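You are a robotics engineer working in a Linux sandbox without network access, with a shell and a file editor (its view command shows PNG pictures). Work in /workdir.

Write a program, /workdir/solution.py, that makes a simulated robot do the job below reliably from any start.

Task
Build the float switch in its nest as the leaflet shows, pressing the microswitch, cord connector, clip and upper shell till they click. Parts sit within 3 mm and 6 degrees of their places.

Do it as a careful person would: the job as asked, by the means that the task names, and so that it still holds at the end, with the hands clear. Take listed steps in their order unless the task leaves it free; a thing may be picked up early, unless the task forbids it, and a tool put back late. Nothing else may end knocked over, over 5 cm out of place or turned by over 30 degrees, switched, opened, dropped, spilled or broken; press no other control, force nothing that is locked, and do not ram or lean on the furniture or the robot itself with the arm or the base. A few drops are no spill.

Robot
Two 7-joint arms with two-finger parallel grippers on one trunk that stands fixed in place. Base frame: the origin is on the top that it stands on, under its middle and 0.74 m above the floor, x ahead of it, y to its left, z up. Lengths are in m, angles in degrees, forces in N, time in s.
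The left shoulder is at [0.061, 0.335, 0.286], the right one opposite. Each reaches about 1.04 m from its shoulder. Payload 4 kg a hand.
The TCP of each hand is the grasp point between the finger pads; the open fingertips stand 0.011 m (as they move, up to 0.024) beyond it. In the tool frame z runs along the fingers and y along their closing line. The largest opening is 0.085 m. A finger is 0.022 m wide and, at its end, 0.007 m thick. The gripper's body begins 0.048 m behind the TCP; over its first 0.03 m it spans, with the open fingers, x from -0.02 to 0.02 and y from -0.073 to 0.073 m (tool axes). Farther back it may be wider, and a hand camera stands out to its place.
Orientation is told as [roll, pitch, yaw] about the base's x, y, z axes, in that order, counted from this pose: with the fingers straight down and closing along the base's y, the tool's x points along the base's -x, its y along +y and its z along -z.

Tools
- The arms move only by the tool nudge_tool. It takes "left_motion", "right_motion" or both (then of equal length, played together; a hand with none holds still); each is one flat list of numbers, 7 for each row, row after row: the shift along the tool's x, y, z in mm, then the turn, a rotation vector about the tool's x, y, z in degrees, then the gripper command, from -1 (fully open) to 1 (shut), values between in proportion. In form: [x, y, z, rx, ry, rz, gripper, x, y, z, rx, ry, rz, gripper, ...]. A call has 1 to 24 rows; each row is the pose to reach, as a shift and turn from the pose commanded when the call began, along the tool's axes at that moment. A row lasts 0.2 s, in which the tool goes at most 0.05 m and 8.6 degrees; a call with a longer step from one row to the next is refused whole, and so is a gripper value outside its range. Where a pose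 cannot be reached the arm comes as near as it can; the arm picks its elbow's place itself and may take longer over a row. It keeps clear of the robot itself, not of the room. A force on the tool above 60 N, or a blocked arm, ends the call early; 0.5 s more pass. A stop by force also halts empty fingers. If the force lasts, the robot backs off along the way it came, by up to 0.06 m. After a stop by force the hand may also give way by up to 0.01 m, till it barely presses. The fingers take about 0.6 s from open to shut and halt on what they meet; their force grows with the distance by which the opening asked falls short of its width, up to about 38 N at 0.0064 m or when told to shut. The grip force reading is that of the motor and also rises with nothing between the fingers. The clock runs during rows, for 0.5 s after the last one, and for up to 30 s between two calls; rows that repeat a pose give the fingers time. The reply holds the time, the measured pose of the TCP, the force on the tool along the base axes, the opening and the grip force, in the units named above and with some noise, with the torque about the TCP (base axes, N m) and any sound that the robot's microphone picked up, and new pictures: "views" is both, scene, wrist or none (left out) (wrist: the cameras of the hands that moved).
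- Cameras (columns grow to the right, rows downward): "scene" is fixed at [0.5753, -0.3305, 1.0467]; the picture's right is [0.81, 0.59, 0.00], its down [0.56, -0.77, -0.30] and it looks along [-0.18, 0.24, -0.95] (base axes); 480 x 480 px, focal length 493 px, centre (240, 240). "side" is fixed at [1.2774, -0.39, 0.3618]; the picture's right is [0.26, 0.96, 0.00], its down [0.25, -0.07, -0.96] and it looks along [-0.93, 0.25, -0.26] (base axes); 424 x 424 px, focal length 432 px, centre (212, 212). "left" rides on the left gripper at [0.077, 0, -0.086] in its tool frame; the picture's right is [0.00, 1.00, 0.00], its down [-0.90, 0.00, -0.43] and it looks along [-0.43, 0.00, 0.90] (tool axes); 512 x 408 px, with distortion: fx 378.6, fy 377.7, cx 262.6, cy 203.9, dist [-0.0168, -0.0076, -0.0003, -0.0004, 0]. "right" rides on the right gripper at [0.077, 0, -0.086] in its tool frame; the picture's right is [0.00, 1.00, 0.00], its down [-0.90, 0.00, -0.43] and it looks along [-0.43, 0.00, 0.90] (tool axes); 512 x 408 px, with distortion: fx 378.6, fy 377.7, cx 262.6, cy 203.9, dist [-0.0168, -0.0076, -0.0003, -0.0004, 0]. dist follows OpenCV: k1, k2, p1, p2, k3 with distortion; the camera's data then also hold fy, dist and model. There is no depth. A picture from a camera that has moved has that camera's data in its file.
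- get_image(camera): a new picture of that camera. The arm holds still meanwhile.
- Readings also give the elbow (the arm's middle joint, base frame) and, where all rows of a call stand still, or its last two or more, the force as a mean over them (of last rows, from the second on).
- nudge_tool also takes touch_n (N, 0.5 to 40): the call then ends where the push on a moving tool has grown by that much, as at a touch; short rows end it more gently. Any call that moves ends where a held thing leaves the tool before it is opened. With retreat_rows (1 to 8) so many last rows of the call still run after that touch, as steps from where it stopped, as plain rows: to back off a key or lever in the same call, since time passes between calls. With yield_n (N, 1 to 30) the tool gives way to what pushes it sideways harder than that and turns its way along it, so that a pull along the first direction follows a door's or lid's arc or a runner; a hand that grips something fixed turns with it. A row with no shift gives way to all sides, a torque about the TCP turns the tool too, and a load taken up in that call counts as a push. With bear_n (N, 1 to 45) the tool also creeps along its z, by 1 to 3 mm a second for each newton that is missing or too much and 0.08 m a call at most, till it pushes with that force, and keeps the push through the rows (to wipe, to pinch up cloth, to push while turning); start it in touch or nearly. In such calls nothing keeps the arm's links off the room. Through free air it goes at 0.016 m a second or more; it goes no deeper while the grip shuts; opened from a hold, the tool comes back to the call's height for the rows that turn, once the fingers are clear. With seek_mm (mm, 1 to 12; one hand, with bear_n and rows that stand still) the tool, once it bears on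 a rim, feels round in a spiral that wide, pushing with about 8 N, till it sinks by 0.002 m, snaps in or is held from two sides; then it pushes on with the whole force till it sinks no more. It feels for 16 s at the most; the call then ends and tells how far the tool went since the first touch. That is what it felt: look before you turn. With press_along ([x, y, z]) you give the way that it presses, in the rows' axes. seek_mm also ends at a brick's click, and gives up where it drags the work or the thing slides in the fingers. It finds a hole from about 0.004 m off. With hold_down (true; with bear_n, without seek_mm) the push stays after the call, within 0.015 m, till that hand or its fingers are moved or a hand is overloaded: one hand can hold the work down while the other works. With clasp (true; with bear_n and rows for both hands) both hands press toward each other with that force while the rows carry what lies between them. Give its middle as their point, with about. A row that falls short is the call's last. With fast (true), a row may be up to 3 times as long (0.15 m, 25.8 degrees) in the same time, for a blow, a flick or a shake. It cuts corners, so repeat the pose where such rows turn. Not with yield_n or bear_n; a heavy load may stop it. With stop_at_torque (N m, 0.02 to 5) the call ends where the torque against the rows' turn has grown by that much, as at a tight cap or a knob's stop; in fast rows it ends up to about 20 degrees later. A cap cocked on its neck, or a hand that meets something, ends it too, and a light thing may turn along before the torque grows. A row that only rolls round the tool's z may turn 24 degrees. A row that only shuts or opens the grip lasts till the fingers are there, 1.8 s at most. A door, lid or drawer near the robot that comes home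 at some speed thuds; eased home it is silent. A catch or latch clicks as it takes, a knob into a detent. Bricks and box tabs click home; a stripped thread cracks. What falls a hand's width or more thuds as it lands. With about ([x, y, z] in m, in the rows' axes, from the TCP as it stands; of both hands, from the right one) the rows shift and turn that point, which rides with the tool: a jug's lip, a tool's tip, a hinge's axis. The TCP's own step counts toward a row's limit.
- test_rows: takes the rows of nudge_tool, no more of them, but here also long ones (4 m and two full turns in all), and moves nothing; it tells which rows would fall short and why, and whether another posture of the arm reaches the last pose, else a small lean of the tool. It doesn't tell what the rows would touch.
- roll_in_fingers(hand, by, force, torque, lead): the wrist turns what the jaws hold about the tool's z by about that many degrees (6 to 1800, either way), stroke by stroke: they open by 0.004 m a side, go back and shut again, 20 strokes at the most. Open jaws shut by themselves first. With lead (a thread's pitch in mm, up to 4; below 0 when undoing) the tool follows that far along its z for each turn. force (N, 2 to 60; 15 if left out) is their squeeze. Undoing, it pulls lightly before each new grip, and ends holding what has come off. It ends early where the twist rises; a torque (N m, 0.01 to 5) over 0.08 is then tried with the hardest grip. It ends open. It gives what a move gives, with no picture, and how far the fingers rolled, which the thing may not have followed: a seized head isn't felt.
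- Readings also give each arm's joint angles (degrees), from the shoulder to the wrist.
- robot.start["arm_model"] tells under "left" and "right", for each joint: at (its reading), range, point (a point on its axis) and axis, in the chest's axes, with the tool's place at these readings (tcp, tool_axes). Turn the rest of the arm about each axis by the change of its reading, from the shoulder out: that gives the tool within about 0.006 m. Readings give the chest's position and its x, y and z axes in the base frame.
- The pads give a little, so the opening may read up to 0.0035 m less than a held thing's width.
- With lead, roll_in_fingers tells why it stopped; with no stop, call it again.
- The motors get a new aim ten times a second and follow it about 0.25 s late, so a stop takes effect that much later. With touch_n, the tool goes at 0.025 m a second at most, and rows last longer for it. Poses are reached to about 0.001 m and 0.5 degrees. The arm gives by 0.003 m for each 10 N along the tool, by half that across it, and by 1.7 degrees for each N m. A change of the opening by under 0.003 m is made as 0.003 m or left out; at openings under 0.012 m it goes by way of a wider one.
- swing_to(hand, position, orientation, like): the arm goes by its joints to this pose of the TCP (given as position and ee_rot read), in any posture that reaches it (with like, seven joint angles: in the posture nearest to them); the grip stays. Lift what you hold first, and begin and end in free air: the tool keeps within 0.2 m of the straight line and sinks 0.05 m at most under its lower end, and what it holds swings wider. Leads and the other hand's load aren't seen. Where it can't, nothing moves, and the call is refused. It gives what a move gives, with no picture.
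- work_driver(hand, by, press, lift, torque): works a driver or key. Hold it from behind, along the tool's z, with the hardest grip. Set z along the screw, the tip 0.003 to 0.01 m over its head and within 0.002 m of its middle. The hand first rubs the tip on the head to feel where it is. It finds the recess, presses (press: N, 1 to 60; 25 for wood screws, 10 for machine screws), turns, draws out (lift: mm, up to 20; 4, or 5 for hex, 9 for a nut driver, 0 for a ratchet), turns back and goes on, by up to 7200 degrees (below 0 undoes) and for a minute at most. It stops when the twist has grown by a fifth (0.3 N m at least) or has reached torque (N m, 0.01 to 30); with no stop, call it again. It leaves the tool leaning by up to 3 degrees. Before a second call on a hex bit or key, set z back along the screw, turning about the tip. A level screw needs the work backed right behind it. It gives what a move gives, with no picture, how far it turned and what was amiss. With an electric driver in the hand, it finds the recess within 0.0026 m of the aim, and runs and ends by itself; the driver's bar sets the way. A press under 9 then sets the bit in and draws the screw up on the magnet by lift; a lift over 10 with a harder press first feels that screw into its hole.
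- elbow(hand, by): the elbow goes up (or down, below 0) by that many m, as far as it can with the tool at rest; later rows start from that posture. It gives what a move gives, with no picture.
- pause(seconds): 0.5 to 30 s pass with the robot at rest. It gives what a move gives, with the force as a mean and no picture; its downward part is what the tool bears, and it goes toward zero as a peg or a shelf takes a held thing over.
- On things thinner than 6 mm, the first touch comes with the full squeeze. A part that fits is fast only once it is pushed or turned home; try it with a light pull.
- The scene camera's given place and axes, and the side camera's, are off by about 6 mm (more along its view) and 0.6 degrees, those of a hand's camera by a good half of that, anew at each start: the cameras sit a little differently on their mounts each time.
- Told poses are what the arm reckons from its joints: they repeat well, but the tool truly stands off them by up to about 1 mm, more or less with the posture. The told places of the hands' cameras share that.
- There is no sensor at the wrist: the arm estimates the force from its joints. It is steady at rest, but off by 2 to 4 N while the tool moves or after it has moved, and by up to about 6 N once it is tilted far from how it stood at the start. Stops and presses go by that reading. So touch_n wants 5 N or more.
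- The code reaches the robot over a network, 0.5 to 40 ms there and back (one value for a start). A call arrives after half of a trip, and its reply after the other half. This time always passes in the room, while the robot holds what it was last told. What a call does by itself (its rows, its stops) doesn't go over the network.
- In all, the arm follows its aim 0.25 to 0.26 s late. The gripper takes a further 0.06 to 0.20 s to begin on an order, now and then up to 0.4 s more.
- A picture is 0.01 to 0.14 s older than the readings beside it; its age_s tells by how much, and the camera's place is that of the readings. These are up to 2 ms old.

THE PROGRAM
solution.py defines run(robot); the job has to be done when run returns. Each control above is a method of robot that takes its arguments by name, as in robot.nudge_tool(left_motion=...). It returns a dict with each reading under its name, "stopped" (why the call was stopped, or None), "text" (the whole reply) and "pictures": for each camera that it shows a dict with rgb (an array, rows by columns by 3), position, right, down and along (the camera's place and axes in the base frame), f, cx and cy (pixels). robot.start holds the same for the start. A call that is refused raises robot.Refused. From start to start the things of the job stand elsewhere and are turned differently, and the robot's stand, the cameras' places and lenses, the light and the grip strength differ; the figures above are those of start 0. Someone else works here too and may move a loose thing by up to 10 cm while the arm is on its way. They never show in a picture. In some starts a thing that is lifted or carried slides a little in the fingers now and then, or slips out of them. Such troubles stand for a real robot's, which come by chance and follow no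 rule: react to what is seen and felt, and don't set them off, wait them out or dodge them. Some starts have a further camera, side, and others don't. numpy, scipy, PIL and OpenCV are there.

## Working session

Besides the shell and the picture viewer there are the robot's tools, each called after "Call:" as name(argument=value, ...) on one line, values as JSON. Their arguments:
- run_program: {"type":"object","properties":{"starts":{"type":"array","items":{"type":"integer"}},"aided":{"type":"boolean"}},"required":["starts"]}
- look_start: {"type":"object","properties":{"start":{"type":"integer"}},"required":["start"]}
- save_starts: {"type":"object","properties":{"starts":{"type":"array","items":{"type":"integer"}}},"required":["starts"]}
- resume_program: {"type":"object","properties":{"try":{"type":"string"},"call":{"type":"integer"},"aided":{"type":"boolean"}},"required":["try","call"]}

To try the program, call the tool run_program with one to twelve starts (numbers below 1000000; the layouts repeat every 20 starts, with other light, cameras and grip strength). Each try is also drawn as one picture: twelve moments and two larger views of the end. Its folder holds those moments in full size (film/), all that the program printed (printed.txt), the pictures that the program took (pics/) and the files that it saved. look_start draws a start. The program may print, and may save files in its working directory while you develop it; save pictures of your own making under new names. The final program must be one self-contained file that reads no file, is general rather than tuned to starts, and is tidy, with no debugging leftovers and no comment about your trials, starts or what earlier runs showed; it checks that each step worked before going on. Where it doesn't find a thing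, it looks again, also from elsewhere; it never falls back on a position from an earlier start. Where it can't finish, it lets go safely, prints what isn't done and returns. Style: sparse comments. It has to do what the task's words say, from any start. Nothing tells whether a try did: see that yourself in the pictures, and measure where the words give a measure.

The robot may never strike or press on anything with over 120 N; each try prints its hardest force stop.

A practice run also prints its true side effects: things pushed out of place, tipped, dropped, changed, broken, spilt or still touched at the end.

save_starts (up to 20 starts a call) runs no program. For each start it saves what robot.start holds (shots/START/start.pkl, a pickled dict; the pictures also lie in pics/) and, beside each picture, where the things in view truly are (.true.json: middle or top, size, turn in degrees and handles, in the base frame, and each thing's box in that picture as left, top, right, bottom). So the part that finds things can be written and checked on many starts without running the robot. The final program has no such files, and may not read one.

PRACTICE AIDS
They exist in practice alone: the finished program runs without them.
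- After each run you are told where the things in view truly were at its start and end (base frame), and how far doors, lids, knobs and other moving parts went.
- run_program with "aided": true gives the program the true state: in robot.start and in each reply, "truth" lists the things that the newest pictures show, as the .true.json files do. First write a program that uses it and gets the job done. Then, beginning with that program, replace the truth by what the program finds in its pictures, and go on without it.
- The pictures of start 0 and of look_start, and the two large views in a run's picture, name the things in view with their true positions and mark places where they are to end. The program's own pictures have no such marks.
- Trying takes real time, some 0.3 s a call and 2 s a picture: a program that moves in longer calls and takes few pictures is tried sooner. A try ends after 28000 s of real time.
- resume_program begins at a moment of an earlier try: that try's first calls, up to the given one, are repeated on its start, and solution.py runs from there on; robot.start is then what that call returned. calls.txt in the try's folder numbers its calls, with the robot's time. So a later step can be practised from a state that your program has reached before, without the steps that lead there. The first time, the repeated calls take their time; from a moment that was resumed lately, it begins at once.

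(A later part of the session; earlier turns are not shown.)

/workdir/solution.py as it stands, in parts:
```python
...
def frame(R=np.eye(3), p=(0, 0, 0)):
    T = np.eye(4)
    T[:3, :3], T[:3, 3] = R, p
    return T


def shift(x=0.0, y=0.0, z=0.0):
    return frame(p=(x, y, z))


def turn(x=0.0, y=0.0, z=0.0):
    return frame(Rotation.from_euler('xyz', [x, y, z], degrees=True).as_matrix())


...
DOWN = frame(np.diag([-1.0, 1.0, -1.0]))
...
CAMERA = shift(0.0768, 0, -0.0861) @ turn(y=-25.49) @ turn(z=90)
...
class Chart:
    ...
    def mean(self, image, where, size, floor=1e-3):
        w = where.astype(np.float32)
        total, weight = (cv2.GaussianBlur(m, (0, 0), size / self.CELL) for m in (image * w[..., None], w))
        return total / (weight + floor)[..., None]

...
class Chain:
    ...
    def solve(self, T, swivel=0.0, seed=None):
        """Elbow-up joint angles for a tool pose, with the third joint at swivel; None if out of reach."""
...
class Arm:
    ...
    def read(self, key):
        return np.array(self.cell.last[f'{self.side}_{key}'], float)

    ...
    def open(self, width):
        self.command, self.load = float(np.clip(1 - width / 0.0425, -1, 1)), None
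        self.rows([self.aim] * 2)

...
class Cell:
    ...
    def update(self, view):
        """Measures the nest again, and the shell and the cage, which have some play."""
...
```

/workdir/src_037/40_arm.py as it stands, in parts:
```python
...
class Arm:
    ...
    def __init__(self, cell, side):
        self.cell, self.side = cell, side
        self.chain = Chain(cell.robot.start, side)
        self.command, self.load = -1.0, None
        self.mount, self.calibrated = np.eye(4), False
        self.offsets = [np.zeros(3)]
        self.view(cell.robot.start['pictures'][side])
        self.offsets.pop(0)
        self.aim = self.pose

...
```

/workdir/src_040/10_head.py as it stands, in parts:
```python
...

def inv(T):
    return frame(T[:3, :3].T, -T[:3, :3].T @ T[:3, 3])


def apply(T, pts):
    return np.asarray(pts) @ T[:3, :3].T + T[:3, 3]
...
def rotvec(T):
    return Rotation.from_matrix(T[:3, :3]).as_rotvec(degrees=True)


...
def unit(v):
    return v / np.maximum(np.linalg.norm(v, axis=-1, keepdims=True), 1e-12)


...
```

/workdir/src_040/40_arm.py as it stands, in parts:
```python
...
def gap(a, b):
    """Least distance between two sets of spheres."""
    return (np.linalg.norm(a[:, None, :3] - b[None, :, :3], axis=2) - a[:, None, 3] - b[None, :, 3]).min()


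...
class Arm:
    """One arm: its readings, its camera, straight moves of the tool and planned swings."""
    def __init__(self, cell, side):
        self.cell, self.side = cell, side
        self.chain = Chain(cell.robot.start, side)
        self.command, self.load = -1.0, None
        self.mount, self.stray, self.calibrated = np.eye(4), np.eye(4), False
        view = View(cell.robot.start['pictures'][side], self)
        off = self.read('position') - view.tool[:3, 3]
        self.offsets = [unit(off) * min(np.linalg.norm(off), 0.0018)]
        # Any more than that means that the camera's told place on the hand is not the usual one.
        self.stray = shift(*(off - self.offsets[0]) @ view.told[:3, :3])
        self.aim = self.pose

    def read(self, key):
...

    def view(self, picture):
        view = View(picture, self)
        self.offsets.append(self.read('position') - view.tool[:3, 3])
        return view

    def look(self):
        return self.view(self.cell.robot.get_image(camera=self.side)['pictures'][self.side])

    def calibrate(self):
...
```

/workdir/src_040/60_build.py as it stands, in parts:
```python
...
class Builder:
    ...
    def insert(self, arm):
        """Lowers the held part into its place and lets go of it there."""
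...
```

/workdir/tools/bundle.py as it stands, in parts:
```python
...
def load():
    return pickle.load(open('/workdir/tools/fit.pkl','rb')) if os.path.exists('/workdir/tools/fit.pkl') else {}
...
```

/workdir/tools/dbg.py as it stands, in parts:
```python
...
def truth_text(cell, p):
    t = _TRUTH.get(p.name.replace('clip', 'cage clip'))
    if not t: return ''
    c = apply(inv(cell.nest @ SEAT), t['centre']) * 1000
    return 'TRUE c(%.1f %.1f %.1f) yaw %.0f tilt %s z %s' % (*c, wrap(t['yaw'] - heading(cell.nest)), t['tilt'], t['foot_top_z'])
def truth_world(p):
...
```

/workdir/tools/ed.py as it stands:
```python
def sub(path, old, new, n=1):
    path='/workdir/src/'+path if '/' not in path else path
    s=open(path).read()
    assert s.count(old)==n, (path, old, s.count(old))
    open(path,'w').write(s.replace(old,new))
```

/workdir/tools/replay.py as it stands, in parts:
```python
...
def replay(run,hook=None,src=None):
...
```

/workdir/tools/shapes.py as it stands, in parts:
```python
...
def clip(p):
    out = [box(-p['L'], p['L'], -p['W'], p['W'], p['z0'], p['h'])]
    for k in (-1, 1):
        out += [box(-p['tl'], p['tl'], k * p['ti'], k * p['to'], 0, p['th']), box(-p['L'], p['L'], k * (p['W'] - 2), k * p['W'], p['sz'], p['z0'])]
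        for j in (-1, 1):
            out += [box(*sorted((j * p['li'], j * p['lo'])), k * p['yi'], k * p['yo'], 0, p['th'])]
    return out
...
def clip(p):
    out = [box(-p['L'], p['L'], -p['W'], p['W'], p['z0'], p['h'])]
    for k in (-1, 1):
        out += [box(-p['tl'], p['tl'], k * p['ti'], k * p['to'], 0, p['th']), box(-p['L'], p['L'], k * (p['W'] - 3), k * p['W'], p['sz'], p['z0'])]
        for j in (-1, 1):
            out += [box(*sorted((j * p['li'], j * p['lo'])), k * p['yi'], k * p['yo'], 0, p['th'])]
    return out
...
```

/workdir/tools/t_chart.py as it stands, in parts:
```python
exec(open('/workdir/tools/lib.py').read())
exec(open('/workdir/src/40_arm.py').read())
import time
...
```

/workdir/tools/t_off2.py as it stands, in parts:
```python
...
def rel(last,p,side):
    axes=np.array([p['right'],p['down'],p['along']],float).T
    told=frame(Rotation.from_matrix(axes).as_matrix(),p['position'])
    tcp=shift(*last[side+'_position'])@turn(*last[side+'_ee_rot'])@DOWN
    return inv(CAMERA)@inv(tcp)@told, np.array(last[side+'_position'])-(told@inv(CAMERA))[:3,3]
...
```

```bash
cd /workdir; cat > tools/t_aim.py <<'EOF'
import sys
sys.path.insert(0,'tools')
from replay import *
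import numpy as np
lim=float(sys.argv[2])
def hook(ns):
    A=ns['Arm']; orig=A.look; inv=ns['inv']; rotvec=ns['rotvec']
    def f(T): return '(%5.1f %5.1f %5.1f | %4.1f %4.1f %4.1f)'%(*T[:3,3]*1000,*rotvec(T))
    def look(self):
        v=orig(self); t=self.cell.last['time']
        print(self.side,'t %.0f'%t,'pose-aim',f(inv(self.aim)@self.pose),'view-aim',f(inv(self.aim)@v.tool),'yaw %.0f'%ns['heading'](self.pose),'off',(self.offsets[-1]*1000).round(1),(self.offset*1000).round(1),flush=True)
        if t>lim: os._exit(0)
        return v
    A.look=look
replay(sys.argv[1],hook)
EOF
python3 -u tools/t_aim.py 040_start105 140 2>&1 | cut -c1-190; grep "^mount" runs/040_start105/notes.txt; sed -n 1,75p src/30_view.py
```

```text
left t 15 pose-aim (  0.7   0.3   0.3 | -0.0 -0.2 -0.3) view-aim (  1.0   0.8   0.2 | -0.1 -0.1 -0.2) yaw 145 off [ 1.3 -1.3  0.9] [ 1.4 -0.8  1. ]
left t 17 pose-aim (  0.8   0.5   0.3 |  0.0 -0.2  0.2) view-aim (  0.8   0.7   0.1 | -0.0 -0.1  0.3) yaw 144 off [ 1.2 -1.1  0.7] [ 1.3 -0.9  0.9]
left t 18 pose-aim (  0.4   0.6   0.0 |  0.0 -0.2  0.2) view-aim (  0.4   0.9  -0.1 | -0.0 -0.2  0.3) yaw 144 off [ 1.1 -1.2  0.7] [ 1.2 -1.   0.8]
left t 20 pose-aim (  0.5   0.6   0.1 |  0.0 -0.2  0.2) view-aim (  0.4   0.9  -0.0 | -0.0 -0.1  0.3) yaw 144 off [ 1.  -1.2  0.7] [ 1.2 -1.   0.8]
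left t 20 pose-aim (  0.5   0.6   0.1 |  0.0 -0.2  0.2) view-aim (  0.5   0.8  -0.0 | -0.0 -0.1  0.3) yaw 144 off [ 1.1 -1.2  0.7] [ 1.2 -1.   0.8]
left t 26 pose-aim (  0.6  -0.1  -0.1 | -0.3 -0.1  0.1) view-aim (  0.9  -0.3  -0.0 | -0.3 -0.1  0.1) yaw 144 off [ 1.6 -1.1  0.9] [ 1.2 -1.   0.8]
left t 31 pose-aim ( -0.5   0.2   0.4 | -0.2 -0.1  0.1) view-aim ( -0.0  -0.8   0.3 | -0.2 -0.1  0.1) yaw -168 off [1.6 0.2 0.7] [ 1.3 -0.9  0.8]
left t 34 pose-aim ( -0.3   0.3  -0.1 | -0.2 -0.1  0.1) view-aim (  0.0  -0.4   0.0 | -0.2 -0.2  0.1) yaw -168 off [ 1.5 -0.1  0.9] [ 1.3 -0.8  0.8]
left t 37 pose-aim (  0.0  -0.8  -0.1 | -0.2 -0.2  0.1) view-aim (  0.3  -1.4  -0.1 | -0.2 -0.2  0.1) yaw -168 off [ 1.5 -0.1  0.8] [ 1.3 -0.7  0.8]
left t 39 pose-aim ( -0.1  -0.1  -0.1 |  0.1 -0.1  0.1) view-aim (  0.5  -0.7  -0.2 |  0.0 -0.1  0.1) yaw -168 off [1.8 0.1 0.8] [ 1.4 -0.7  0.8]
left t 47 pose-aim (  0.0  -0.7   0.3 |  0.2 -0.0  0.0) view-aim (  0.5   0.2  -0.0 |  0.1 -0.0  0.0) yaw 134 off [ 1.  -1.7  0.5] [ 1.3 -0.7  0.8]
left t 50 pose-aim (  0.2  -0.1   0.0 |  0.1 -0.0  0.0) view-aim (  0.6   0.6  -0.1 |  0.1 -0.0  0.0) yaw 134 off [ 1.1 -1.6  0.7] [ 1.3 -0.8  0.8]
left t 55 pose-aim ( -0.4  -0.4  -2.1 |  0.1 -0.0 -0.0) view-aim ( -0.5   0.1  -2.2 |  0.1 -0.0 -0.0) yaw 134 off [ 0.8 -1.1  0.6] [ 1.3 -0.8  0.8]
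left t 58 pose-aim (  0.4  -0.0   0.2 |  0.1 -0.1 -0.0) view-aim (  0.7   0.4   0.1 |  0.1 -0.1  0.0) yaw 134 off [ 1.2 -1.4  0.6] [ 1.3 -0.9  0.7]
left t 61 pose-aim (  0.3  -0.1  -0.3 | -0.1 -0.3 -0.0) view-aim (  0.6   0.5  -0.2 | -0.2 -0.3  0.0) yaw 134 off [ 1.1 -1.6  0.8] [ 1.3 -0.9  0.7]
left t 69 pose-aim (  0.2  -0.0   0.0 | -0.2  0.1 -0.3) view-aim (  1.6  -1.4  -0.1 | -0.2  0.0 -0.2) yaw -126 off [1.  1.1 0.6] [ 1.2 -0.8  0.7]
left t 72 pose-aim (  0.4   0.3   0.6 | -0.2  0.1 -0.3) view-aim (  1.6  -1.0   0.4 | -0.2  0.0 -0.3) yaw -126 off [0.9 1.1 0.5] [ 1.2 -0.7  0.7]
left t 75 pose-aim (  0.8   0.0   0.1 | -0.2  0.1 -0.2) view-aim (  1.6  -1.2   0.0 | -0.2  0.0 -0.1) yaw -126 off [0.7 0.8 0.7] [ 1.2 -0.6  0.7]
left t 76 pose-aim (  0.2  -0.1  -0.1 | -0.2  0.1 -0.2) view-aim (  1.1  -1.4  -0.2 | -0.2  0.0 -0.2) yaw -126 off [0.7 0.9 0.7] [ 1.2 -0.5  0.7]
left t 82 pose-aim (  0.0  -0.2   0.3 | -0.0 -0.0  0.1) view-aim (  2.5  -0.9   0.1 |  0.0 -0.0  0.1) yaw -45 off [-1.3  0.8  0.5] [ 1.1 -0.5  0.7]
left t 84 pose-aim (  0.1  -0.1   0.2 | -0.0 -0.0  0.1) view-aim (  2.3  -0.6   0.4 |  0.0  0.0  0.1) yaw -45 off [-1.   0.8  0.9] [ 1.  -0.4  0.7]
left t 88 pose-aim (  0.7   0.4   0.0 | -0.0 -0.0  0.1) view-aim (  2.8  -0.1   0.1 | -0.0  0.0  0.1) yaw -45 off [-1.   0.8  0.8] [ 0.9 -0.4  0.7]
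left t 89 pose-aim ( -0.1   0.1  -0.3 | -0.0 -0.0  0.0) view-aim (  2.0  -0.7  -0.2 |  0.0 -0.0  0.1) yaw -45 off [-1.3  0.7  0.8] [ 0.8 -0.3  0.7]
left t 91 pose-aim (  0.2   0.1   0.4 | -0.0 -0.0  0.0) view-aim (  2.4  -0.6   0.1 |  0.0 -0.0  0.1) yaw -45 off [-1.3  0.8  0.5] [ 0.7 -0.3  0.7]
left t 94 pose-aim (  0.7   0.2   0.0 | -0.0 -0.0  0.1) view-aim (  2.7  -0.4   0.2 |  0.0 -0.0  0.1) yaw -45 off [-1.2  0.8  0.8] [ 0.6 -0.2  0.7]
left t 96 pose-aim (  0.3  -0.1   0.0 | -0.0 -0.0  0.0) view-aim (  2.0  -0.6  -0.1 |  0.0  0.0  0.1) yaw -45 off [-1.   0.6  0.6] [ 0.6 -0.2  0.7]
left t 97 pose-aim (  0.8   0.3   0.7 | -0.0 -0.0  0.0) view-aim (  2.6  -0.3   0.6 |  0.0 -0.0  0.1) yaw -45 off [-1.2  0.7  0.7] [ 0.5 -0.2  0.7]
left t 101 pose-aim (  1.3   0.1   0.0 | -0.0 -0.0  0.0) view-aim (  3.0  -0.0  -0.3 |  0.0 -0.0  0.1) yaw -45 off [-0.9  1.   0.4] [ 0.5 -0.1  0.7]
left t 102 pose-aim (  0.8  -0.5   0.2 | -0.0 -0.0  0.0) view-aim (  2.4  -0.9   0.0 |  0.0 -0.0  0.1) yaw -45 off [-1.1  0.8  0.6] [ 0.4 -0.1  0.7]
left t 104 pose-aim (  1.2   0.1  -0.4 | -0.0  0.1  0.1) view-aim (  2.9  -0.1  -0.4 |  0.0  0.0  0.1) yaw -45 off [-1.   1.   0.7] [ 0.4 -0.1  0.7]
left t 108 pose-aim (  1.4   0.1   0.0 | -0.0 -0.0  0.0) view-aim (  2.9  -0.4   0.1 |  0.0 -0.0  0.1) yaw -45 off [-1.1  0.7  0.7] [ 0.3 -0.   0.7]
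left t 109 pose-aim (  0.7  -0.1   0.2 | -0.0 -0.0  0.0) view-aim (  2.6  -0.3   0.4 |  0.0 -0.0  0.1) yaw -45 off [-1.2  1.1  0.9] [ 0.3 -0.   0.7]
left t 110 pose-aim (  1.3  -0.1  -0.1 | -0.0 -0.0 -0.0) view-aim (  2.8  -0.6   0.1 |  0.0 -0.0  0.0) yaw -45 off [-1.2  0.8  1. ] [0.2 0.  0.7]
left t 114 pose-aim (  1.3   0.2  -0.0 | -0.0 -0.0  0.0) view-aim (  3.0  -0.2  -0.0 |  0.0 -0.0  0.1) yaw -45 off [-1.3  1.   0.7] [0.2 0.  0.7]
left t 115 pose-aim (  0.7  -0.4   0.0 | -0.0 -0.0  0.0) view-aim (  2.0  -0.7  -0.2 |  0.0 -0.0  0.1) yaw -45 off [-1.   0.8  0.5] [0.2 0.1 0.7]
left t 117 pose-aim (  1.2  -0.4   0.4 | -0.0 -0.0  0.1) view-aim (  2.9  -0.8   0.3 |  0.0 -0.0  0.1) yaw -45 off [-1.4  1.   0.6] [0.1 0.1 0.7]
left t 121 pose-aim (  1.7  -0.2   0.0 | -0.0 -0.0 -0.0) view-aim (  3.0  -0.5  -0.2 |  0.0 -0.0  0.0) yaw -45 off [-1.1  0.8  0.5] [0.1 0.1 0.7]
left t 122 pose-aim (  1.3  -0.3   0.3 | -0.0 -0.0 -0.0) view-aim (  2.5  -0.9  -0.0 |  0.0 -0.1  0.1) yaw -45 off [-1.2  0.5  0.3] [0.1 0.1 0.7]
left t 123 pose-aim (  1.4  -0.0   0.2 | -0.0 -0.0 -0.1) view-aim (  2.5  -0.6   0.3 |  0.0 -0.0 -0.0) yaw -45 off [-1.2  0.6  0.8] [0.  0.1 0.7]
left t 127 pose-aim (  1.9  -0.0   0.0 | -0.0 -0.0  0.0) view-aim (  3.2  -0.6  -0.0 |  0.0 -0.0  0.1) yaw -45 off [-1.3  0.6  0.6] [-0.   0.1  0.7]
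left t 128 pose-aim (  1.3  -0.4   0.4 | -0.0 -0.0  0.1) view-aim (  2.5  -0.5   0.6 |  0.0 -0.0  0.1) yaw -45 off [-1.   0.9  0.9] [-0.   0.2  0.7]
left t 130 pose-aim (  1.1  -0.5  -0.1 | -0.0  0.1  0.0) view-aim (  2.5  -1.0   0.0 |  0.0  0.0  0.1) yaw -45 off [-1.4  0.8  0.8] [-0.1  0.2  0.7]
left t 134 pose-aim (  0.5   0.1  -1.8 | -0.1 -0.1  0.1) view-aim (  1.9  -0.2  -1.7 | -0.1 -0.1  0.1) yaw -45 off [-1.3  1.   0.8] [-0.1  0.2  0.7]
left t 137 pose-aim (  1.5  -0.8   0.1 | -0.0 -0.0  0.0) view-aim (  2.5  -1.1  -0.0 | -0.0 -0.0  0.1) yaw -45 off [-1.   0.7  0.6] [-0.1  0.2  0.7]
right t 166 pose-aim (  0.4  -0.6   0.2 | -0.3  0.1  0.1) view-aim (  0.4  -0.8   0.1 | -0.4  0.0  0.1) yaw -149 off [-0.5  1.   0.9] [-0.4  0.8  1. ]
mount left [-2.8789  4.3697 -1.0333] [-0.0962  0.0174 -0.0014] 0.765
mount left [-2.831   4.458  -0.6841] [-0.0568  0.0151  0.0595] 0.769
mount left [-2.8798  4.194  -1.2118] [-0.1375  0.0115 -0.0238] 0.779
mount left [-2.7705  4.6816 -0.8303] [ 0.0834 -0.0291  0.0163] 0.762
mount right [ 0.8716 -2.0098  0.2027] [-0.1037  0.0143 -0.0921] 0.564
mount right [ 0.5481 -2.1014 -0.1658] [-0.1188  0.1627 -0.1329] 0.572
mount right [ 0.6077 -1.8749  0.1573] [-0.0507  0.1546 -0.0493] 0.569
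mount right [ 0.4709 -2.2051 -0.6732] [-0.0482  0.2016 -0.1273] 0.601
# ---------------------------------------------------------------- pictures

FLAT = (4, 4, 0.5, 0.1, 0.1, 8)
CHANCE = 0.2


def log_colour(rgb):
    r, g, b = np.moveaxis(np.log(rgb + 8), -1, 0)
    return np.stack([(r + g + b) / 3, r - g, b - g], axis=-1).astype(np.float32)


def bench_colour(colours):
    """The bench is the greenest large surface in a picture."""
    if len(colours) < 50:
        return np.zeros(3, np.float32)
    grey = colours[:, 1] + colours[:, 2]
    bench = np.median(colours[grey <= np.percentile(grey, 50)], axis=0)
    off = np.linalg.norm(colours[:, 1:] - bench[1:], axis=1)
    return np.median(colours[off <= max(0.05, off.min())], axis=0)


class View:
    """A picture with its camera; a hand camera's pose follows its arm's calibration."""

    def __init__(self, picture, arm=None):
        axes = np.array([picture['right'], picture['down'], picture['along']], float).T
        self.told = frame(Rotation.from_matrix(axes).as_matrix(), picture['position'])
        if arm:
            self.told = self.told @ arm.stray
        self.arm, self.body = arm, None
        self.f = np.array([picture['f'], picture.get('fy', picture['f'])], float)
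        self.c = np.array([picture['cx'], picture['cy']], float) - (0 if arm else 0.5)
        self.dist = np.array(picture.get('dist', np.zeros(5)), float)
        self.rgb = np.asarray(picture['rgb'])[..., :3].astype(np.float32)
        self.size = np.array(self.rgb.shape[1::-1])
        light = self.rgb.mean(2)
        r, g, b = self.rgb.transpose(2, 0, 1) / (light + 25)
        tint = cv2.GaussianBlur(np.dstack([r - g, (r + g) / 2 - b]), (0, 0), 0.9)
        shade = cv2.GaussianBlur(2 * np.sqrt((light + 25) / 130), (0, 0), 0.6)
        self.features = np.dstack([shade, 1.3 * tint[..., 0], 0.9 * tint[..., 1]])
        self.tool = self.told @ inv(CAMERA)
        self.fingers = finger_model(arm.width).faces(self.tool) if arm else np.zeros((0, 3, 3))

    @property
    def pose(self):
        return self.told @ self.arm.mount if self.arm else self.told

    def oriented(self):
        """Saturated contrast across eight directions, spread by a pixel or two."""
        gx, gy = (cv2.Sobel(self.features, cv2.CV_32F, *d) / 8 for d in ((1, 0), (0, 1)))
        c = np.array([np.linalg.norm(gx * math.cos(a) + gy * math.sin(a), axis=2) for a in np.arange(8) * np.pi / 8])
        c = np.maximum(c - 0.5 * np.roll(c, 4, axis=0), 0)
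        return np.array([cv2.GaussianBlur(cv2.dilate(m, np.ones((3, 3))), (0, 0), 0.8) for m in c / (c + 0.04)])

    def pixels(self, cam):
        x, y = (cam[..., :2] / np.maximum(cam[..., 2:], 0.01)).T
        k1, k2, p1, p2, k3 = self.dist
        r2 = np.minimum(x * x + y * y, 1.5)
        s = 1 + r2 * (k1 + r2 * (k2 + r2 * k3))
        bent = np.array([x * s + 2 * p1 * x * y + p2 * (r2 + 2 * x * x),
                         y * s + 2 * p2 * x * y + p1 * (r2 + 2 * y * y)])
        return bent.T * self.f + self.c

    def project(self, pts):
        return self.pixels(apply(inv(self.pose), pts))

    def ground(self, uv, z=0.0):
        """Where the rays through pixels meet a level plane."""
        K = np.array([[self.f[0], 0, self.c[0]], [0, self.f[1], self.c[1]], [0, 0, 1]])
        xy = cv2.undistortPoints(np.array(uv, float).reshape(-1, 1, 2), K, self.dist)[:, 0]
        T = self.pose
        rays = np.c_[xy, np.ones(len(xy))] @ T[:3, :3].T
        return (T[:3, 3] + rays * ((z - T[2, 3]) / np.minimum(rays[:, 2:], -0.01))).reshape(*np.shape(uv)[:-1], 3)
```

```bash
cd /workdir; cat > tools/t_offs.py <<'EOF'
import sys,glob,pickle
import numpy as np
ns={}; exec(open('solution.py').read().split('# ---------------------------------------------------------------- pictures')[0],ns)
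globals().update({k:v for k,v in ns.items() if not k.startswith('__')})
out={}
for d in sorted(glob.glob('runs/03[789]_*')+glob.glob('runs/040_*')):
    start,log=pickle.load(open(d+'/log.pkl','rb'))
    for side in ('left','right'):
        rows=[]
        for r in [start]+[l[2] for l in log]:
            if isinstance(r,dict) and side in r.get('pictures',{}):
                p=r['pictures'][side]
                T=frame(Rotation.from_matrix(np.array([p['right'],p['down'],p['along']],float).T).as_matrix(),p['position'])@inv(CAMERA)
                P=shift(*r[side+'_position'])@turn(*r[side+'_ee_rot'])@DOWN
                rows.append((T[:3,:3],P[:3,3]-T[:3,3],rotvec(inv(T)@P)))
        out[d,side]=rows
        if len(rows)<15: continue
        A=np.vstack([np.c_[np.eye(3),R] for R,_,_ in rows]); y=np.concatenate([o for _,o,_ in rows])*1000
        x=np.linalg.solve(A.T@A+0.01*np.eye(6),A.T@y); res=(y-A@x).reshape(-1,3)
        print(d[5:],side[0],len(rows),'base',x[:3].round(1),'tool',x[3:].round(1),'res',res.std(0).round(2),'rot',np.mean([w for *_,w in rows],0).round(2))
pickle.dump(out,open('/tmp/offs.pkl','wb'))
EOF
time python3 tools/t_offs.py
```

```text
Traceback (most recent call last):
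  File "/workdir/tools/t_offs.py", line 14, in <module>
    P=shift(*r[side+'_position'])@turn(*r[side+'_ee_rot'])@DOWN
             ~^^^^^^^^^^^^^^^^^^
KeyError: 'left_position'

real	0m0.344s
user	0m0.462s
sys	0m0.072s
```

```bash
cd /workdir; python3 - <<'EOF'
import re
s=open('tools/t_offs.py').read()
s=s.replace("        rows=[]\n","        rows=[]; last=start\n").replace("            if isinstance(r,dict) and side in","            if isinstance(r,dict) and 'left_position' in r: last=r\n            if isinstance(r,dict) and side in").replace("*r[side+'_position']","*last[side+'_position']").replace("*r[side+'_ee_rot']","*last[side+'_ee_rot']")
open('tools/t_offs.py','w').write(s)
EOF
time python3 tools/t_offs.py; python3 - <<'EOF'
import pickle
start,log=pickle.load(open('/workdir/runs/040_start105/log.pkl','rb'))
for l in log:
    if l[0]=='get_image':
        print({k:(v if k!='pictures' else {c:{a:b for a,b in p.items() if a!='rgb'} for c,p in v.items()}) for k,v in l[2].items()}); 
        if 'left' in l[2]['pictures']: break
EOF
```

```text
037_start57 l 53 base [-0.1  0.1 -0.1] tool [-0.1 -0.1 -0.2] res [0.16 0.16 0.14] rot [-0.01 -0.    0.08]
037_start57 r 47 base [ 0.7 -1.   1.1] tool [-0.  -0.1  0. ] res [0.12 0.14 0.17] rot [-0.04 -0.02  0.11]
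037_start58 l 52 base [-0.3  0.2 -0.8] tool [ 0.   0.  -0.8] res [0.17 0.16 0.17] rot [ 0.01  0.   -0.03]
037_start58 r 37 base [ 0.9 -0.5  0.5] tool [-0.   0.  -0.5] res [0.14 0.14 0.15] rot [ 0.02  0.02 -0.03]
037_start59 l 57 base [ 0.2 -0.3  0.2] tool [-0.  -0.   0.2] res [0.16 0.14 0.15] rot [-0.04  0.    0.03]
037_start59 r 32 base [-0.9  0.4  0.3] tool [-0.3  0.  -0.9] res [0.23 0.14 0.13] rot [ 0.02 -0.03  0.03]
037_start60 l 16 base [-0.   0.1  0. ] tool [-0.   0.2 -0. ] res [0.11 0.11 0.07] rot [-0.02  0.02 -0.06]
037_start60 r 72 base [ 0.1 -0.9  0.3] tool [-0.   0.1 -0.6] res [0.16 0.15 0.15] rot [-0.01  0.01 -0.06]
037_start61 l 25 base [-0.3  0.1 -0.1] tool [-0.   0.  -0.1] res [0.12 0.13 0.11] rot [-0.01  0.01  0.01]
037_start61 r 59 base [ 0.9 -0.3  1.4] tool [-0.  -0.   0.4] res [0.16 0.17 0.14] rot [ 0.01 -0.03 -0.  ]
037_start62 l 69 base [ 0.1 -0.  -0.3] tool [ 0.   0.1 -0.4] res [0.15 0.16 0.16] rot [-0.02 -0.01 -0.07]
037_start62 r 50 base [-1.  -0.1  1.3] tool [ 1.8  0.  -3.2] res [0.15 0.16 0.16] rot [ 0.04  0.03 -0.08]
037_start63 l 69 base [0.  0.1 0.3] tool [0.  0.  0.2] res [0.16 0.14 0.16] rot [-0.01  0.    0.01]
037_start64 l 22 base [-0.1 -0.2  0.1] tool [0.  0.1 0.1] res [0.15 0.14 0.15] rot [-0.01  0.01  0.04]
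037_start64 r 64 base [0.5 0.8 0.9] tool [-0.  -0.  -0.2] res [0.16 0.17 0.15] rot [ 0.02 -0.01  0.03]
037_start65 l 67 base [-0.1 -0.2 -0.4] tool [-0.   0.  -0.5] res [0.15 0.15 0.14] rot [-0.02 -0.01  0.01]
037_start65 r 31 base [-0.4  1.1  0.8] tool [ 0.  -0.  -0.2] res [0.19 0.16 0.13] rot [-0.    0.    0.01]
037_start66 l 42 base [-0.2  0.1 -0.1] tool [-0.  -0.1 -0.2] res [0.14 0.12 0.14] rot [ 0.01 -0.    0.09]
037_start66 r 53 base [ 1.3 -0.1  1.2] tool [ 0.  -0.1 -0. ] res [0.13 0.13 0.2 ] rot [-0.01 -0.    0.08]
037_start67 l 99 base [ 0.1  0.2 -0.2] tool [ 0.   0.  -0.2] res [0.14 0.15 0.17] rot [-0.01 -0.01 -0.04]
037_start67 r 31 base [-0.8 -0.7  0.6] tool [ 0.1  0.1 -0.2] res [0.17 0.13 0.13] rot [ 0.04  0.03 -0.04]
037_start68 l 43 base [ 0.3 -0.1 -0.3] tool [-0.   0.1 -0.3] res [0.18 0.16 0.18] rot [ 0.01 -0.01 -0.06]
037_start68 r 42 base [-1.  -0.3  0.8] tool [ 0.   0.2 -0.3] res [0.17 0.14 0.16] rot [-0.03 -0.03 -0.07]
038_start62 l 42 base [ 0.1 -0.  -0.1] tool [-0.1  0.1 -0.1] res [0.11 0.17 0.17] rot [-0.04 -0.03 -0.07]
038_start62 r 41 base [-1.  -0.1  2.3] tool [ 1.8 -0.  -2.2] res [0.13 0.17 0.19] rot [ 0.04  0.03 -0.07]
038_start67 l 67 base [ 0.1  0.2 -0.2] tool [-0.   0.  -0.2] res [0.13 0.15 0.18] rot [-0.01 -0.   -0.04]
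038_start67 r 32 base [-0.6 -0.6  1.6] tool [-0.1  0.   0.7] res [0.11 0.18 0.11] rot [ 0.06  0.02 -0.02]
038_start69 r 75 base [-0.1 -0.9  0.4] tool [-0.   0.  -0.6] res [0.16 0.15 0.17] rot [-0.03  0.01 -0.02]
038_start70 l 56 base [ 0.3  0.1 -0.3] tool [ 0.  -0.1 -0.4] res [0.13 0.16 0.21] rot [0.01 0.01 0.05]
038_start70 r 57 base [-0.9 -0.3  0.6] tool [-0.  -0.1 -0.4] res [0.15 0.16 0.18] rot [-0.01 -0.    0.05]
038_start71 l 36 base [0.2 0.1 0.2] tool [-0.  -0.1  0.1] res [0.16 0.13 0.15] rot [-0.   -0.01  0.07]
038_start71 r 53 base [-0.8 -0.5 -0.2] tool [-0.  -0.1 -1.1] res [0.12 0.16 0.17] rot [-0.   -0.01  0.1 ]
038_start72 l 46 base [0.1 0.1 0.2] tool [-0.  -0.1  0.2] res [0.15 0.13 0.17] rot [ 0.01 -0.01  0.04]
038_start72 r 40 base [-0.3 -1.1  0.4] tool [-0.   0.  -0.6] res [0.15 0.13 0.16] rot [ 0.02 -0.03  0.03]
038_start73 l 44 base [ 0.2 -0.1  0.2] tool [-0.  -0.   0.1] res [0.15 0.17 0.14] rot [ 0.   -0.03  0.02]
038_start73 r 50 base [-0.6  0.5  0.2] tool [-0.  -0.  -0.6] res [0.11 0.14 0.14] rot [ 0.   -0.01  0.01]
038_start74 l 42 base [ 0.1 -0.1  0.2] tool [-0.  -0.   0.2] res [0.16 0.13 0.16] rot [ 0.02 -0.03 -0.02]
038_start74 r 46 base [-0.7  0.6  0.7] tool [ 0.   0.  -0.2] res [0.13 0.15 0.18] rot [ 0.01  0.02 -0.03]
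038_start75 l 81 base [-0.1 -0.2 -0.2] tool [ 0.   0.1 -0.2] res [0.15 0.15 0.16] rot [ 0.02  0.01 -0.08]
038_start75 r 24 base [0.8 0.7 0.5] tool [-0.   0.1 -0.4] res [0.12 0.14 0.12] rot [-0.01 -0.01 -0.07]
038_start77 l 54 base [-0.  -0.2  0.1] tool [-0.  -0.1  0. ] res [0.16 0.13 0.14] rot [0.02 0.01 0.06]
038_start77 r 46 base [0.  0.7 1.4] tool [ 0.  -0.1  0.7] res [0.16 0.17 0.15] rot [-0.02 -0.02  0.06]
038_start78 l 44 base [-0.   0.3  0.9] tool [-0.   0.1  0.9] res [0.19 0.12 0.13] rot [ 0.03 -0.02 -0.06]
038_start78 r 46 base [ 0.5 -1.1  0.1] tool [-0.1  0.  -1.1] res [0.16 0.14 0.17] rot [-0.   -0.01 -0.05]
038_start79 l 57 base [ 0.  -0.3 -0.2] tool [-0.  -0.1 -0.2] res [0.17 0.14 0.14] rot [-0.02 -0.01  0.07]
038_start79 r 38 base [-0.5  0.9  2.2] tool [ 1.6 -0.  -2.3] res [0.18 0.13 0.16] rot [-0.01  0.    0.05]
039_start80 l 16 base [-0.2  0.2  0.1] tool [ 0.  -0.1  0. ] res [0.12 0.1  0.19] rot [-0.01  0.02  0.06]
039_start80 r 75 base [ 0.9 -0.4  2. ] tool [-0.  -0.1  1.1] res [0.15 0.14 0.17] rot [0.01 0.01 0.06]
039_start81 l 17 base [-0.4  0.  -0. ] tool [0.  0.  0.1] res [0.12 0.16 0.17] rot [0.03 0.03 0.01]
039_start81 r 66 base [0.7 0.  0.1] tool [-0.  -0.  -0.7] res [0.17 0.14 0.17] rot [ 0.02 -0.04  0.02]
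039_start82 l 45 base [ 0.2  0.1 -0.1] tool [-0.1 -0.  -0.1] res [0.14 0.13 0.14] rot [-0.02  0.    0.01]
039_start82 r 41 base [-0.5 -0.7  0.4] tool [-0.1 -0.1 -0.5] res [0.14 0.11 0.16] rot [ 0.03 -0.01 -0.  ]
039_start83 l 75 base [-0.1 -0.2  1.4] tool [ 1.   0.  -0.8] res [0.15 0.13 0.13] rot [-0.    0.01  0.02]
039_start84 l 16 base [ 0.3 -0.1 -0.1] tool [ 0.1  0.  -0.1] res [0.11 0.14 0.16] rot [ 0.07  0.02 -0.01]
039_start84 r 68 base [-0.7 -0.5  0.4] tool [-0.   0.  -0.5] res [0.13 0.13 0.15] rot [-0.01 -0.04 -0.01]
039_start85 l 25 base [-0.1  0.1 -0.1] tool [-0.  0. -0.] res [0.13 0.15 0.15] rot [0.03 0.04 0.02]
039_start85 r 91 base [-0.2 -1.1  0.6] tool [-0.   0.  -0.5] res [0.15 0.16 0.15] rot [-0.05 -0.04  0.  ]
039_start86 l 54 base [-0.1  0.2  0.1] tool [0.  0.2 0. ] res [0.14 0.15 0.15] rot [ 0.02 -0.02 -0.18]
039_start86 r 56 base [ 0.4 -0.9  0.4] tool [ 0.   0.3 -0.4] res [0.13 0.18 0.14] rot [-0.01  0.   -0.19]
039_start87 l 65 base [0.1 0.1 0. ] tool [-0.   0.1 -0.1] res [0.14 0.17 0.18] rot [-0.02 -0.01  0.01]
039_start87 r 23 base [-0.1 -1.1  0.1] tool [ 0.1 -0.  -0.9] res [0.17 0.11 0.13] rot [-0.06 -0.04 -0.  ]
039_start88 l 35 base [-0.1 -0.1 -0.1] tool [-0.  -0.  -0.1] res [0.16 0.17 0.16] rot [-0.03  0.01  0.02]
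039_start88 r 51 base [-0.4  0.8  0.5] tool [-0.   0.1 -0.3] res [0.15 0.14 0.17] rot [ 0.02 -0.02  0.  ]
039_start89 l 27 base [ 0.  -0.1 -0.2] tool [-0.1  0.  -0.2] res [0.15 0.15 0.15] rot [-0.04  0.01  0.01]
039_start89 r 114 base [-0.5  0.7  0.8] tool [-0.  -0.   0.1] res [0.17 0.15 0.16] rot [ 0.01 -0.02 -0.  ]
039_start90 l 51 base [ 0.2 -0.   0.1] tool [-0.1 -0.1  0.1] res [0.12 0.13 0.16] rot [ 0.   -0.01  0.09]
039_start90 r 33 base [-1.1  0.3  0.8] tool [-0.  -0.1 -0.3] res [0.14 0.15 0.15] rot [-0.04 -0.    0.1 ]
039_start91 l 42 base [ 0.   0.3 -0.3] tool [ 0.1  0.  -0.3] res [0.17 0.14 0.19] rot [-0.    0.07 -0.08]
039_start91 r 50 base [-0.3 -1.2  0.8] tool [-0.1  0.1 -0.3] res [0.15 0.13 0.17] rot [ 0.04  0.01 -0.08]
040_start100 l 16 base [ 0.3 -0.   0.4] tool [ 0.  -0.   0.3] res [0.16 0.12 0.28] rot [-0.06 -0.01  0.02]
040_start100 r 72 base [-0.6  0.5  0.9] tool [ 0.  -0.   0.1] res [0.16 0.16 0.18] rot [-0.06  0.    0.01]
040_start101 l 17 base [-0.1 -0.1 -0.1] tool [-0. -0. -0.] res [0.08 0.12 0.13] rot [-0.01  0.02  0.06]
040_start101 r 74 base [-0.4  0.9  0.4] tool [-0.  -0.1 -0.4] res [0.14 0.13 0.16] rot [ 0.04 -0.    0.05]
040_start102 l 42 base [-0.   0.2 -0.1] tool [ 0.  -0.1 -0.2] res [0.17 0.14 0.15] rot [0.01 0.   0.05]
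040_start102 r 41 base [ 0.3 -1.2  0.7] tool [-0.5  0.  -0.7] res [0.14 0.11 0.14] rot [-0.01 -0.02  0.05]
040_start105 l 139 base [-0.  -0.3  0.1] tool [-1.8  0.  -0.7] res [0.16 0.14 0.17] rot [-0.    0.   -0.02]
040_start105 r 26 base [-0.4  1.1  0.6] tool [ 0.  -0.  -0.5] res [0.13 0.15 0.18] rot [-0.    0.01 -0.03]
040_start85 l 79 base [-0.   0.2 -0.4] tool [-0.   0.  -0.4] res [0.14 0.16 0.18] rot [-0.01 -0.01 -0.  ]
040_start85 r 27 base [-0.2 -1.1  0.3] tool [ 0.   0.  -0.8] res [0.12 0.14 0.19] rot [-0.02 -0.   -0.01]
040_start92 l 44 base [ 0.2 -0.3  0.4] tool [ 0.  -0.2  0.4] res [0.14 0.17 0.13] rot [ 0.  -0.   0.1]
040_start92 r 40 base [-1.   0.6  0.4] tool [-0.  -0.1 -0.7] res [0.16 0.15 0.2 ] rot [ 0.   -0.01  0.09]
040_start93 l 34 base [-0.3  0.1 -0.1] tool [-0.1  0.  -0. ] res [0.13 0.16 0.17] rot [-0.01  0.03 -0.04]
040_start93 r 49 base [1.  0.  0.4] tool [-0.   0.1 -0.7] res [0.14 0.14 0.13] rot [-0.01 -0.02 -0.03]
040_start94 l 62 base [-0.2  0.1  0.1] tool [-0. -0.  0.] res [0.14 0.16 0.17] rot [ 0.   -0.02  0.03]
040_start94 r 30 base [ 0.6 -0.6 -0. ] tool [-0.  -0.1 -0.9] res [0.15 0.12 0.14] rot [0.   0.04 0.02]
040_start95 l 88 base [-0.   0.2  0.2] tool [-0.   0.   0.1] res [0.15 0.15 0.16] rot [ 0.   -0.01 -0.04]
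040_start95 r 26 base [ 0.5 -0.8  1.1] tool [-1.5  0.1 -0.5] res [0.14 0.21 0.14] rot [-0.01 -0.   -0.03]
040_start97 l 21 base [-0.1 -0.1 -0.3] tool [-0.  -0.1 -0.4] res [0.11 0.16 0.18] rot [ 0.01 -0.02  0.01]
040_start97 r 73 base [0.9 0.8 0.6] tool [-0.  -0.  -0.5] res [0.15 0.18 0.16] rot [-0.02  0.01  0.02]
040_start98 l 52 base [ 0.  -0.1  0.4] tool [-0.  -0.   0.4] res [0.16 0.15 0.16] rot [ 0.03 -0.    0.05]
040_start98 r 55 base [-0.6  0.7  0.4] tool [-0.1 -0.1 -0.4] res [0.15 0.12 0.16] rot [ 0.01 -0.02  0.04]
040_start99 l 57 base [-0.1 -0.1  0.2] tool [-0.   0.1  0.3] res [0.15 0.16 0.15] rot [-0.02  0.06 -0.07]
040_start99 r 32 base [1.2 0.4 0.8] tool [-0.   0.2 -0.3] res [0.13 0.17 0.16] rot [-0.02 -0.04 -0.08]
{'stopped': None, 'text': 'taken', 'taken': '', 'pictures': {'scene': {'position': array([ 0.6547, -0.2711,  1.0481]), 'right': array([0.0228, 0.9997, 0.    ]), 'down': array([ 0.8939, -0.0204, -0.4478]), 'along': array([-0.4476,  0.0102, -0.8942]), 'f': 512.8, 'cx': 240.0, 'cy': 240.0, 'age_s': 0.046}}}
{'stopped': None, 'text': 'taken', 'taken': '', 'pictures': {'left': {'position': array([ 0.2051, -0.2309,  0.2056]), 'right': array([0.5816, 0.8134, 0.0009]), 'down': array([ 0.7332, -0.5247,  0.4326]), 'along': array([ 0.3524, -0.251 , -0.9016]), 'f': 378.6, 'cx': 262.6, 'cy': 203.9, 'fy': 377.7, 'dist': array([-0.0168, -0.0076, -0.0003, -0.0004,  0.    ]), 'model': 'radial', 'age_s': 0.033}}}
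real	0m3.226s
user	0m1.469s
sys	0m1.698s
```

```bash
cd /workdir; grep -n "\.stray\|\.offset\|\.told\|\.view(" src/*.py tools/dbg.py tools/off.py | cut -c1-170; cat > /tmp/e.py <<'EOF'
exec(open('tools/ed.py').read())
sub('src/10_head.py',"""def inv(T):
    return frame(T[:3, :3].T, -T[:3, :3].T @ T[:3, 3])


""","")
sub('src/10_head.py',"import numpy as np\nfrom scipy import","import numpy as np\nfrom numpy.linalg import inv\nfrom scipy import")
f='src/30_view.py'
sub(f,'''class View:
''','''def told_pose(picture):
    axes = np.array([picture['right'], picture['down'], picture['along']], float).T
    return frame(Rotation.from_matrix(axes).as_matrix(), picture['position'])


class View:
''')
sub(f,'''        axes = np.array([picture['right'], picture['down'], picture['along']], float).T
        self.told = frame(Rotation.from_matrix(axes).as_matrix(), picture['position'])
        if arm:
            self.told = self.told @ arm.stray
        self.arm, self.body''','''        self.told = told_pose(picture) @ (arm.stray if arm else np.eye(4))
        self.arm, self.body''')
f='src/40_arm.py'
sub(f,'''        self.mount, self.stray, self.calibrated = np.eye(4), np.eye(4), False
        view = View(cell.robot.start['pictures'][side], self)
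        off = self.read('position') - view.tool[:3, 3]
        self.offsets = [unit(off) * min(np.linalg.norm(off), 0.0018)]
        # Any more than that means that the camera's told place on the hand is not the usual one.
        self.stray = shift(*(off - self.offsets[0]) @ view.told[:3, :3])
        self.aim = self.pose
''','''        self.mount, self.calibrated = np.eye(4), False
        self.offset, self.stray, self.gaps = np.zeros(3), np.eye(4), []
        self.aim = self.pose
        self.register(cell.robot.start['pictures'][side])
''')
sub(f,'''    @property
    def offset(self):
        """The told TCP stands a little off the told camera, which agrees better with the pictures."""
        return np.mean(self.offsets, axis=0)

''','')
sub(f,'''    def view(self, picture):
        view = View(picture, self)
        self.offsets.append(self.read('position') - view.tool[:3, 3])
        return view

    def look(self):
        return self.view(self.cell.robot.get_image(camera=self.side)['pictures'][self.side])
''','''    def register(self, picture):
        """Splits what the told TCP and the told camera disagree by into an offset in the room and one on the hand."""
        tool = told_pose(picture) @ inv(CAMERA)
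        self.gaps.append(np.c_[np.eye(3), tool[:3, :3], self.read('position') - tool[:3, 3]])
        # While the hand points down, the two can't be told apart in height; the one in the room is small.
        height = np.clip(np.mean([gap[2, 6] for gap in self.gaps]), -0.0003, 0.0012)
        prior = np.diag([0.15, 0.15, 10, 0.3, 0.3, 0.1]) @ np.c_[np.eye(6), [0, 0, height, 0, 0, 0]]
        rows = np.vstack([prior, *self.gaps])
        offset, on_hand = np.split(np.linalg.lstsq(rows[:, :6], rows[:, 6], rcond=None)[0], 2)
        self.aim = shift(*self.offset - offset) @ self.aim
        self.offset, self.stray = offset, inv(CAMERA) @ shift(*on_hand) @ CAMERA

    def look(self):
        picture = self.cell.robot.get_image(camera=self.side)['pictures'][self.side]
        self.register(picture)
        return View(picture, self)
''')
EOF
python3 /tmp/e.py; python3 tools/build.py; awk 'length>120 && !/# dbg/' src/*.py; grep -n "def gap\|gap(" src/*.py | head; python3 - <<'EOF'
import numpy as np,timeit
T=np.eye(4); print(timeit.timeit(lambda:np.linalg.inv(T),number=20000)/20000*1e6,'us')
EOF
```

```text
src/30_view.py:27:        self.told = frame(Rotation.from_matrix(axes).as_matrix(), picture['position'])
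src/30_view.py:29:            self.told = self.told @ arm.stray
src/30_view.py:41:        self.tool = self.told @ inv(CAMERA)
src/30_view.py:46:        return self.told @ self.arm.mount if self.arm else self.told
src/30_view.py:121:        self.offsets = np.arange(-reach - 1, reach + 1.01, self.STEP)
src/30_view.py:122:        self.contrast = np.zeros((len(self.uv), len(self.offsets)))
src/30_view.py:124:            spots = self.uv[:, None] + self.offsets[None, :, None] * self.normal[:, None]
src/30_view.py:143:        merit = peak * c / (c + 0.1) * np.exp(-0.5 * (self.offsets / spread) ** 2)
src/30_view.py:148:        return self.offsets[k] + fine * self.STEP, (merit[i, k] > 0) * b ** 2 / (b ** 2 + 0.04 ** 2)
src/40_arm.py:103:        self.mount, self.stray, self.calibrated = np.eye(4), np.eye(4), False
src/40_arm.py:106:        self.offsets = [unit(off) * min(np.linalg.norm(off), 0.0018)]
src/40_arm.py:108:        self.stray = shift(*(off - self.offsets[0]) @ view.told[:3, :3])
src/40_arm.py:117:        return np.mean(self.offsets, axis=0)
src/40_arm.py:121:        return shift(*self.read('position') - self.offset) @ turn(*self.read('ee_rot')) @ DOWN
src/40_arm.py:137:        self.offsets.append(self.read('position') - view.tool[:3, 3])
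src/40_arm.py:141:        return self.view(self.cell.robot.get_image(camera=self.side)['pictures'][self.side])
src/40_arm.py:299:            self.cell.call('swing_to', hand=self.side, position=(T[:3, 3] + self.offset).tolist(),
src/50_cell.py:153:        view.told, view.body = self.scene_fix @ view.told, self.body()
src/50_cell.py:190:            views[0].told = self.scene_fix @ views[0].told
tools/off.py:38:    def __init__(s,p): s.width,s.mount,s.side,s.stray,s.cell=p['width'],p['mount'],p['side'],np.eye(4),None
1952 lines
src/40_arm.py:21:def gap(a, b):
src/40_arm.py:239:        return min(gap(body, fixed), gap(hand, base), self.cell.room_gap(body))
src/50_cell.py:54:    def room_gap(self, spheres):
3.1484018500123057 us
```

```bash
cd /workdir; sed -i 's/np.mean(\[gap\[2, 6\] for gap in self.gaps\])/np.array(self.gaps)[:, 2, 6].mean()/' src/40_arm.py; python3 tools/build.py; grep -n "frame(" src/*.py | cut -c1-170; cat > tools/t_reg.py <<'EOF'
import sys,glob,pickle,types
import numpy as np
ns={}; exec(open('solution.py').read(),ns)
globals().update({k:v for k,v in ns.items() if not k.startswith('__')})
for d in sys.argv[1:]:
    start,log=pickle.load(open('runs/'+d+'/log.pkl','rb'))
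    cell=types.SimpleNamespace(robot=types.SimpleNamespace(start=start),last=start)
    arms={s:Arm(cell,s) for s in ('left','right')}
    for s,a in arms.items():
        cell.last=start; k=0; worst=0
        print(d,s,'first',(a.offset*1e3).round(1),((CAMERA@a.stray@inv(CAMERA))[:3,3]*1e3).round(1),end=' ')
        for l in log:
            r=l[2]
            if isinstance(r,dict) and 'left_position' in r: cell.last=r
            if isinstance(r,dict) and s in r.get('pictures',{}):
                a.register(r['pictures'][s]); k+=1
                tool=told_pose(r['pictures'][s])@a.stray@inv(CAMERA)
                worst=max(worst,np.linalg.norm((tool-a.pose)[:3,3]))
                if k in (5,):print(k,(a.offset*1e3).round(1),((CAMERA@a.stray@inv(CAMERA))[:3,3]*1e3).round(1),end=' ')
        print('end',(a.offset*1e3).round(1),((CAMERA@a.stray@inv(CAMERA))[:3,3]*1e3).round(1),'worst %.2f'%(worst*1e3))
EOF
python3 tools/t_reg.py 040_start105 040_start95 039_start83 038_start79 038_start62 040_start92 040_start99
```

```text
1952 lines
src/10_head.py:31:def frame(R=np.eye(3), p=(0, 0, 0)):
src/10_head.py:38:    return frame(p=(x, y, z))
src/10_head.py:42:    return frame(Rotation.from_euler('xyz', [x, y, z], degrees=True).as_matrix())
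src/10_head.py:50:    return frame(Rotation.from_rotvec(v[3:]).as_matrix(), v[:3])
src/10_head.py:81:DOWN = frame(np.diag([-1.0, 1.0, -1.0]))
src/20_mesh.py:87:        T = frame(T[:3, :3]) @ shift(*-self.middle)
src/30_view.py:24:    return frame(Rotation.from_matrix(axes).as_matrix(), picture['position'])
src/30_view.py:211:    hits = matches(view, model, [shift(*T[:3, 3]) @ turn(z=a) @ frame(T[:3, :3]) for a in yaws], reach, others)
src/30_view.py:251:    hits = ranked(stereo(views, model, [frame(R, middle - R @ model.middle) for R in turns], 0.016))
src/40_arm.py:31:        chest = frame(np.array(start['chest axes'], float).T, start['chest position'])
src/40_arm.py:37:        self.tool = chest @ frame(Rotation.from_matrix(np.array(m['tool_axes']).T).as_matrix(), m['tcp'])
src/40_arm.py:51:        return frame(R, t) @ self.tool, pts, axes
src/50_cell.py:254:        part.pose = frame(part.pose[:3, :3], T[:3, 3]) if part.round else T
src/60_build.py:49:    R = frame(np.array([np.cross(across, up), across, up]).T)
040_start105 left first [ 1.3 -0.2  1.1] [-0.3 -0.   0. ] 5 [ 0.1 -0.4  0.9] [-1.5 -0.1  0. ] end [-0.  -0.3  0.8] [-1.8  0.  -0. ] worst 0.58
040_start105 right first [-0.2  0.5  1. ] [ 0.1  0.1 -0. ] 5 [-0.8  0.6  1. ] [-0.5  0.2  0. ] end [-0.4  1.1  1.1] [ 0. -0.  0.] worst 0.60
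040_start95 left first [0.1 0.1 0.2] [-0.  0.  0.] 5 [0.1 0.2 0.1] [-0.  -0.2  0. ] end [-0.   0.2  0. ] [-0.  0.  0.] worst 0.55
040_start95 right first [ 1.7 -0.6  1.2] [-0.4 -0.1 -0.5] 5 [ 0.4 -0.6  1.2] [-1.6 -0.  -0.5] end [ 0.5 -0.8  1.2] [-1.5  0.1 -0.5] worst 0.59
039_start83 left first [-0.9 -0.2  1.2] [ 0.2 -0.  -1. ] 5 [-0.8 -0.   1.2] [ 0.2 -0.  -0.8] end [-0.1 -0.2  1.2] [ 1.  0. -1.] worst 0.48
039_start83 right first [0.2 0.8 1. ] [-0.1  0.2 -0. ] 5 [0.1 0.9 0.8] [-0.1  0.  -0. ] end [0.  0.9 0.9] [0.  0.1 0. ] worst 0.44
038_start79 left first [ 0.2 -0.4  0.1] [-0.1 -0.1  0. ] 5 [-0.1 -0.6  0.1] [-0.2  0.1  0. ] end [ 0.  -0.3 -0. ] [-0.  -0.1 -0. ] worst 0.52
038_start79 right first [-1.7  0.7  1.2] [ 0.4  0.2 -3.2] 5 [-0.6  1.2  1.2] [ 1.5 -0.2 -3.4] end [-0.5  0.9  1.2] [ 1.6 -0.  -3.4] worst 0.52
038_start62 left first [ 0.  -0.   0.1] [-0. -0.  0.] 5 [-0.1  0.2 -0.1] [-0.2 -0.1  0. ] end [ 0.1 -0.   0. ] [-0.1  0.1 -0. ] worst 0.47
038_start62 right first [-2.  -0.2  1.2] [ 0.5 -0.1 -3.2] 5 [-0.9  0.   1.2] [ 1.6 -0.2 -3.5] end [-1.  -0.1  1.2] [ 1.7 -0.  -3.3] worst 0.58
040_start92 left first [ 0.1 -0.3  0. ] [-0.  -0.1  0. ] 5 [ 0.3 -0.2  0. ] [ 0.1 -0.2  0. ] end [ 0.2 -0.3  0.1] [ 0.  -0.2  0. ] worst 0.41
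040_start92 right first [-0.7  0.3  1.2] [ 0.2  0.1 -0.1] 5 [-1.   0.6  1.2] [ 0.  -0.3 -0.2] end [-1.   0.6  1.1] [-0.  -0.1 -0. ] worst 0.62
040_start99 left first [-0.   0.2 -0.1] [0. 0. 0.] 5 [ 0.6 -0.2  0.2] [ 0.7  0.1 -0. ] end [-0.1 -0.2 -0. ] [-0.   0.1  0. ] worst 0.42
040_start99 right first [0.9 0.5 1.2] [-0.2  0.1 -0. ] 5 [1.1 0.3 1.2] [-0.   0.3 -0. ] end [1.2 0.4 1.2] [-0.   0.2  0. ] worst 0.44
```

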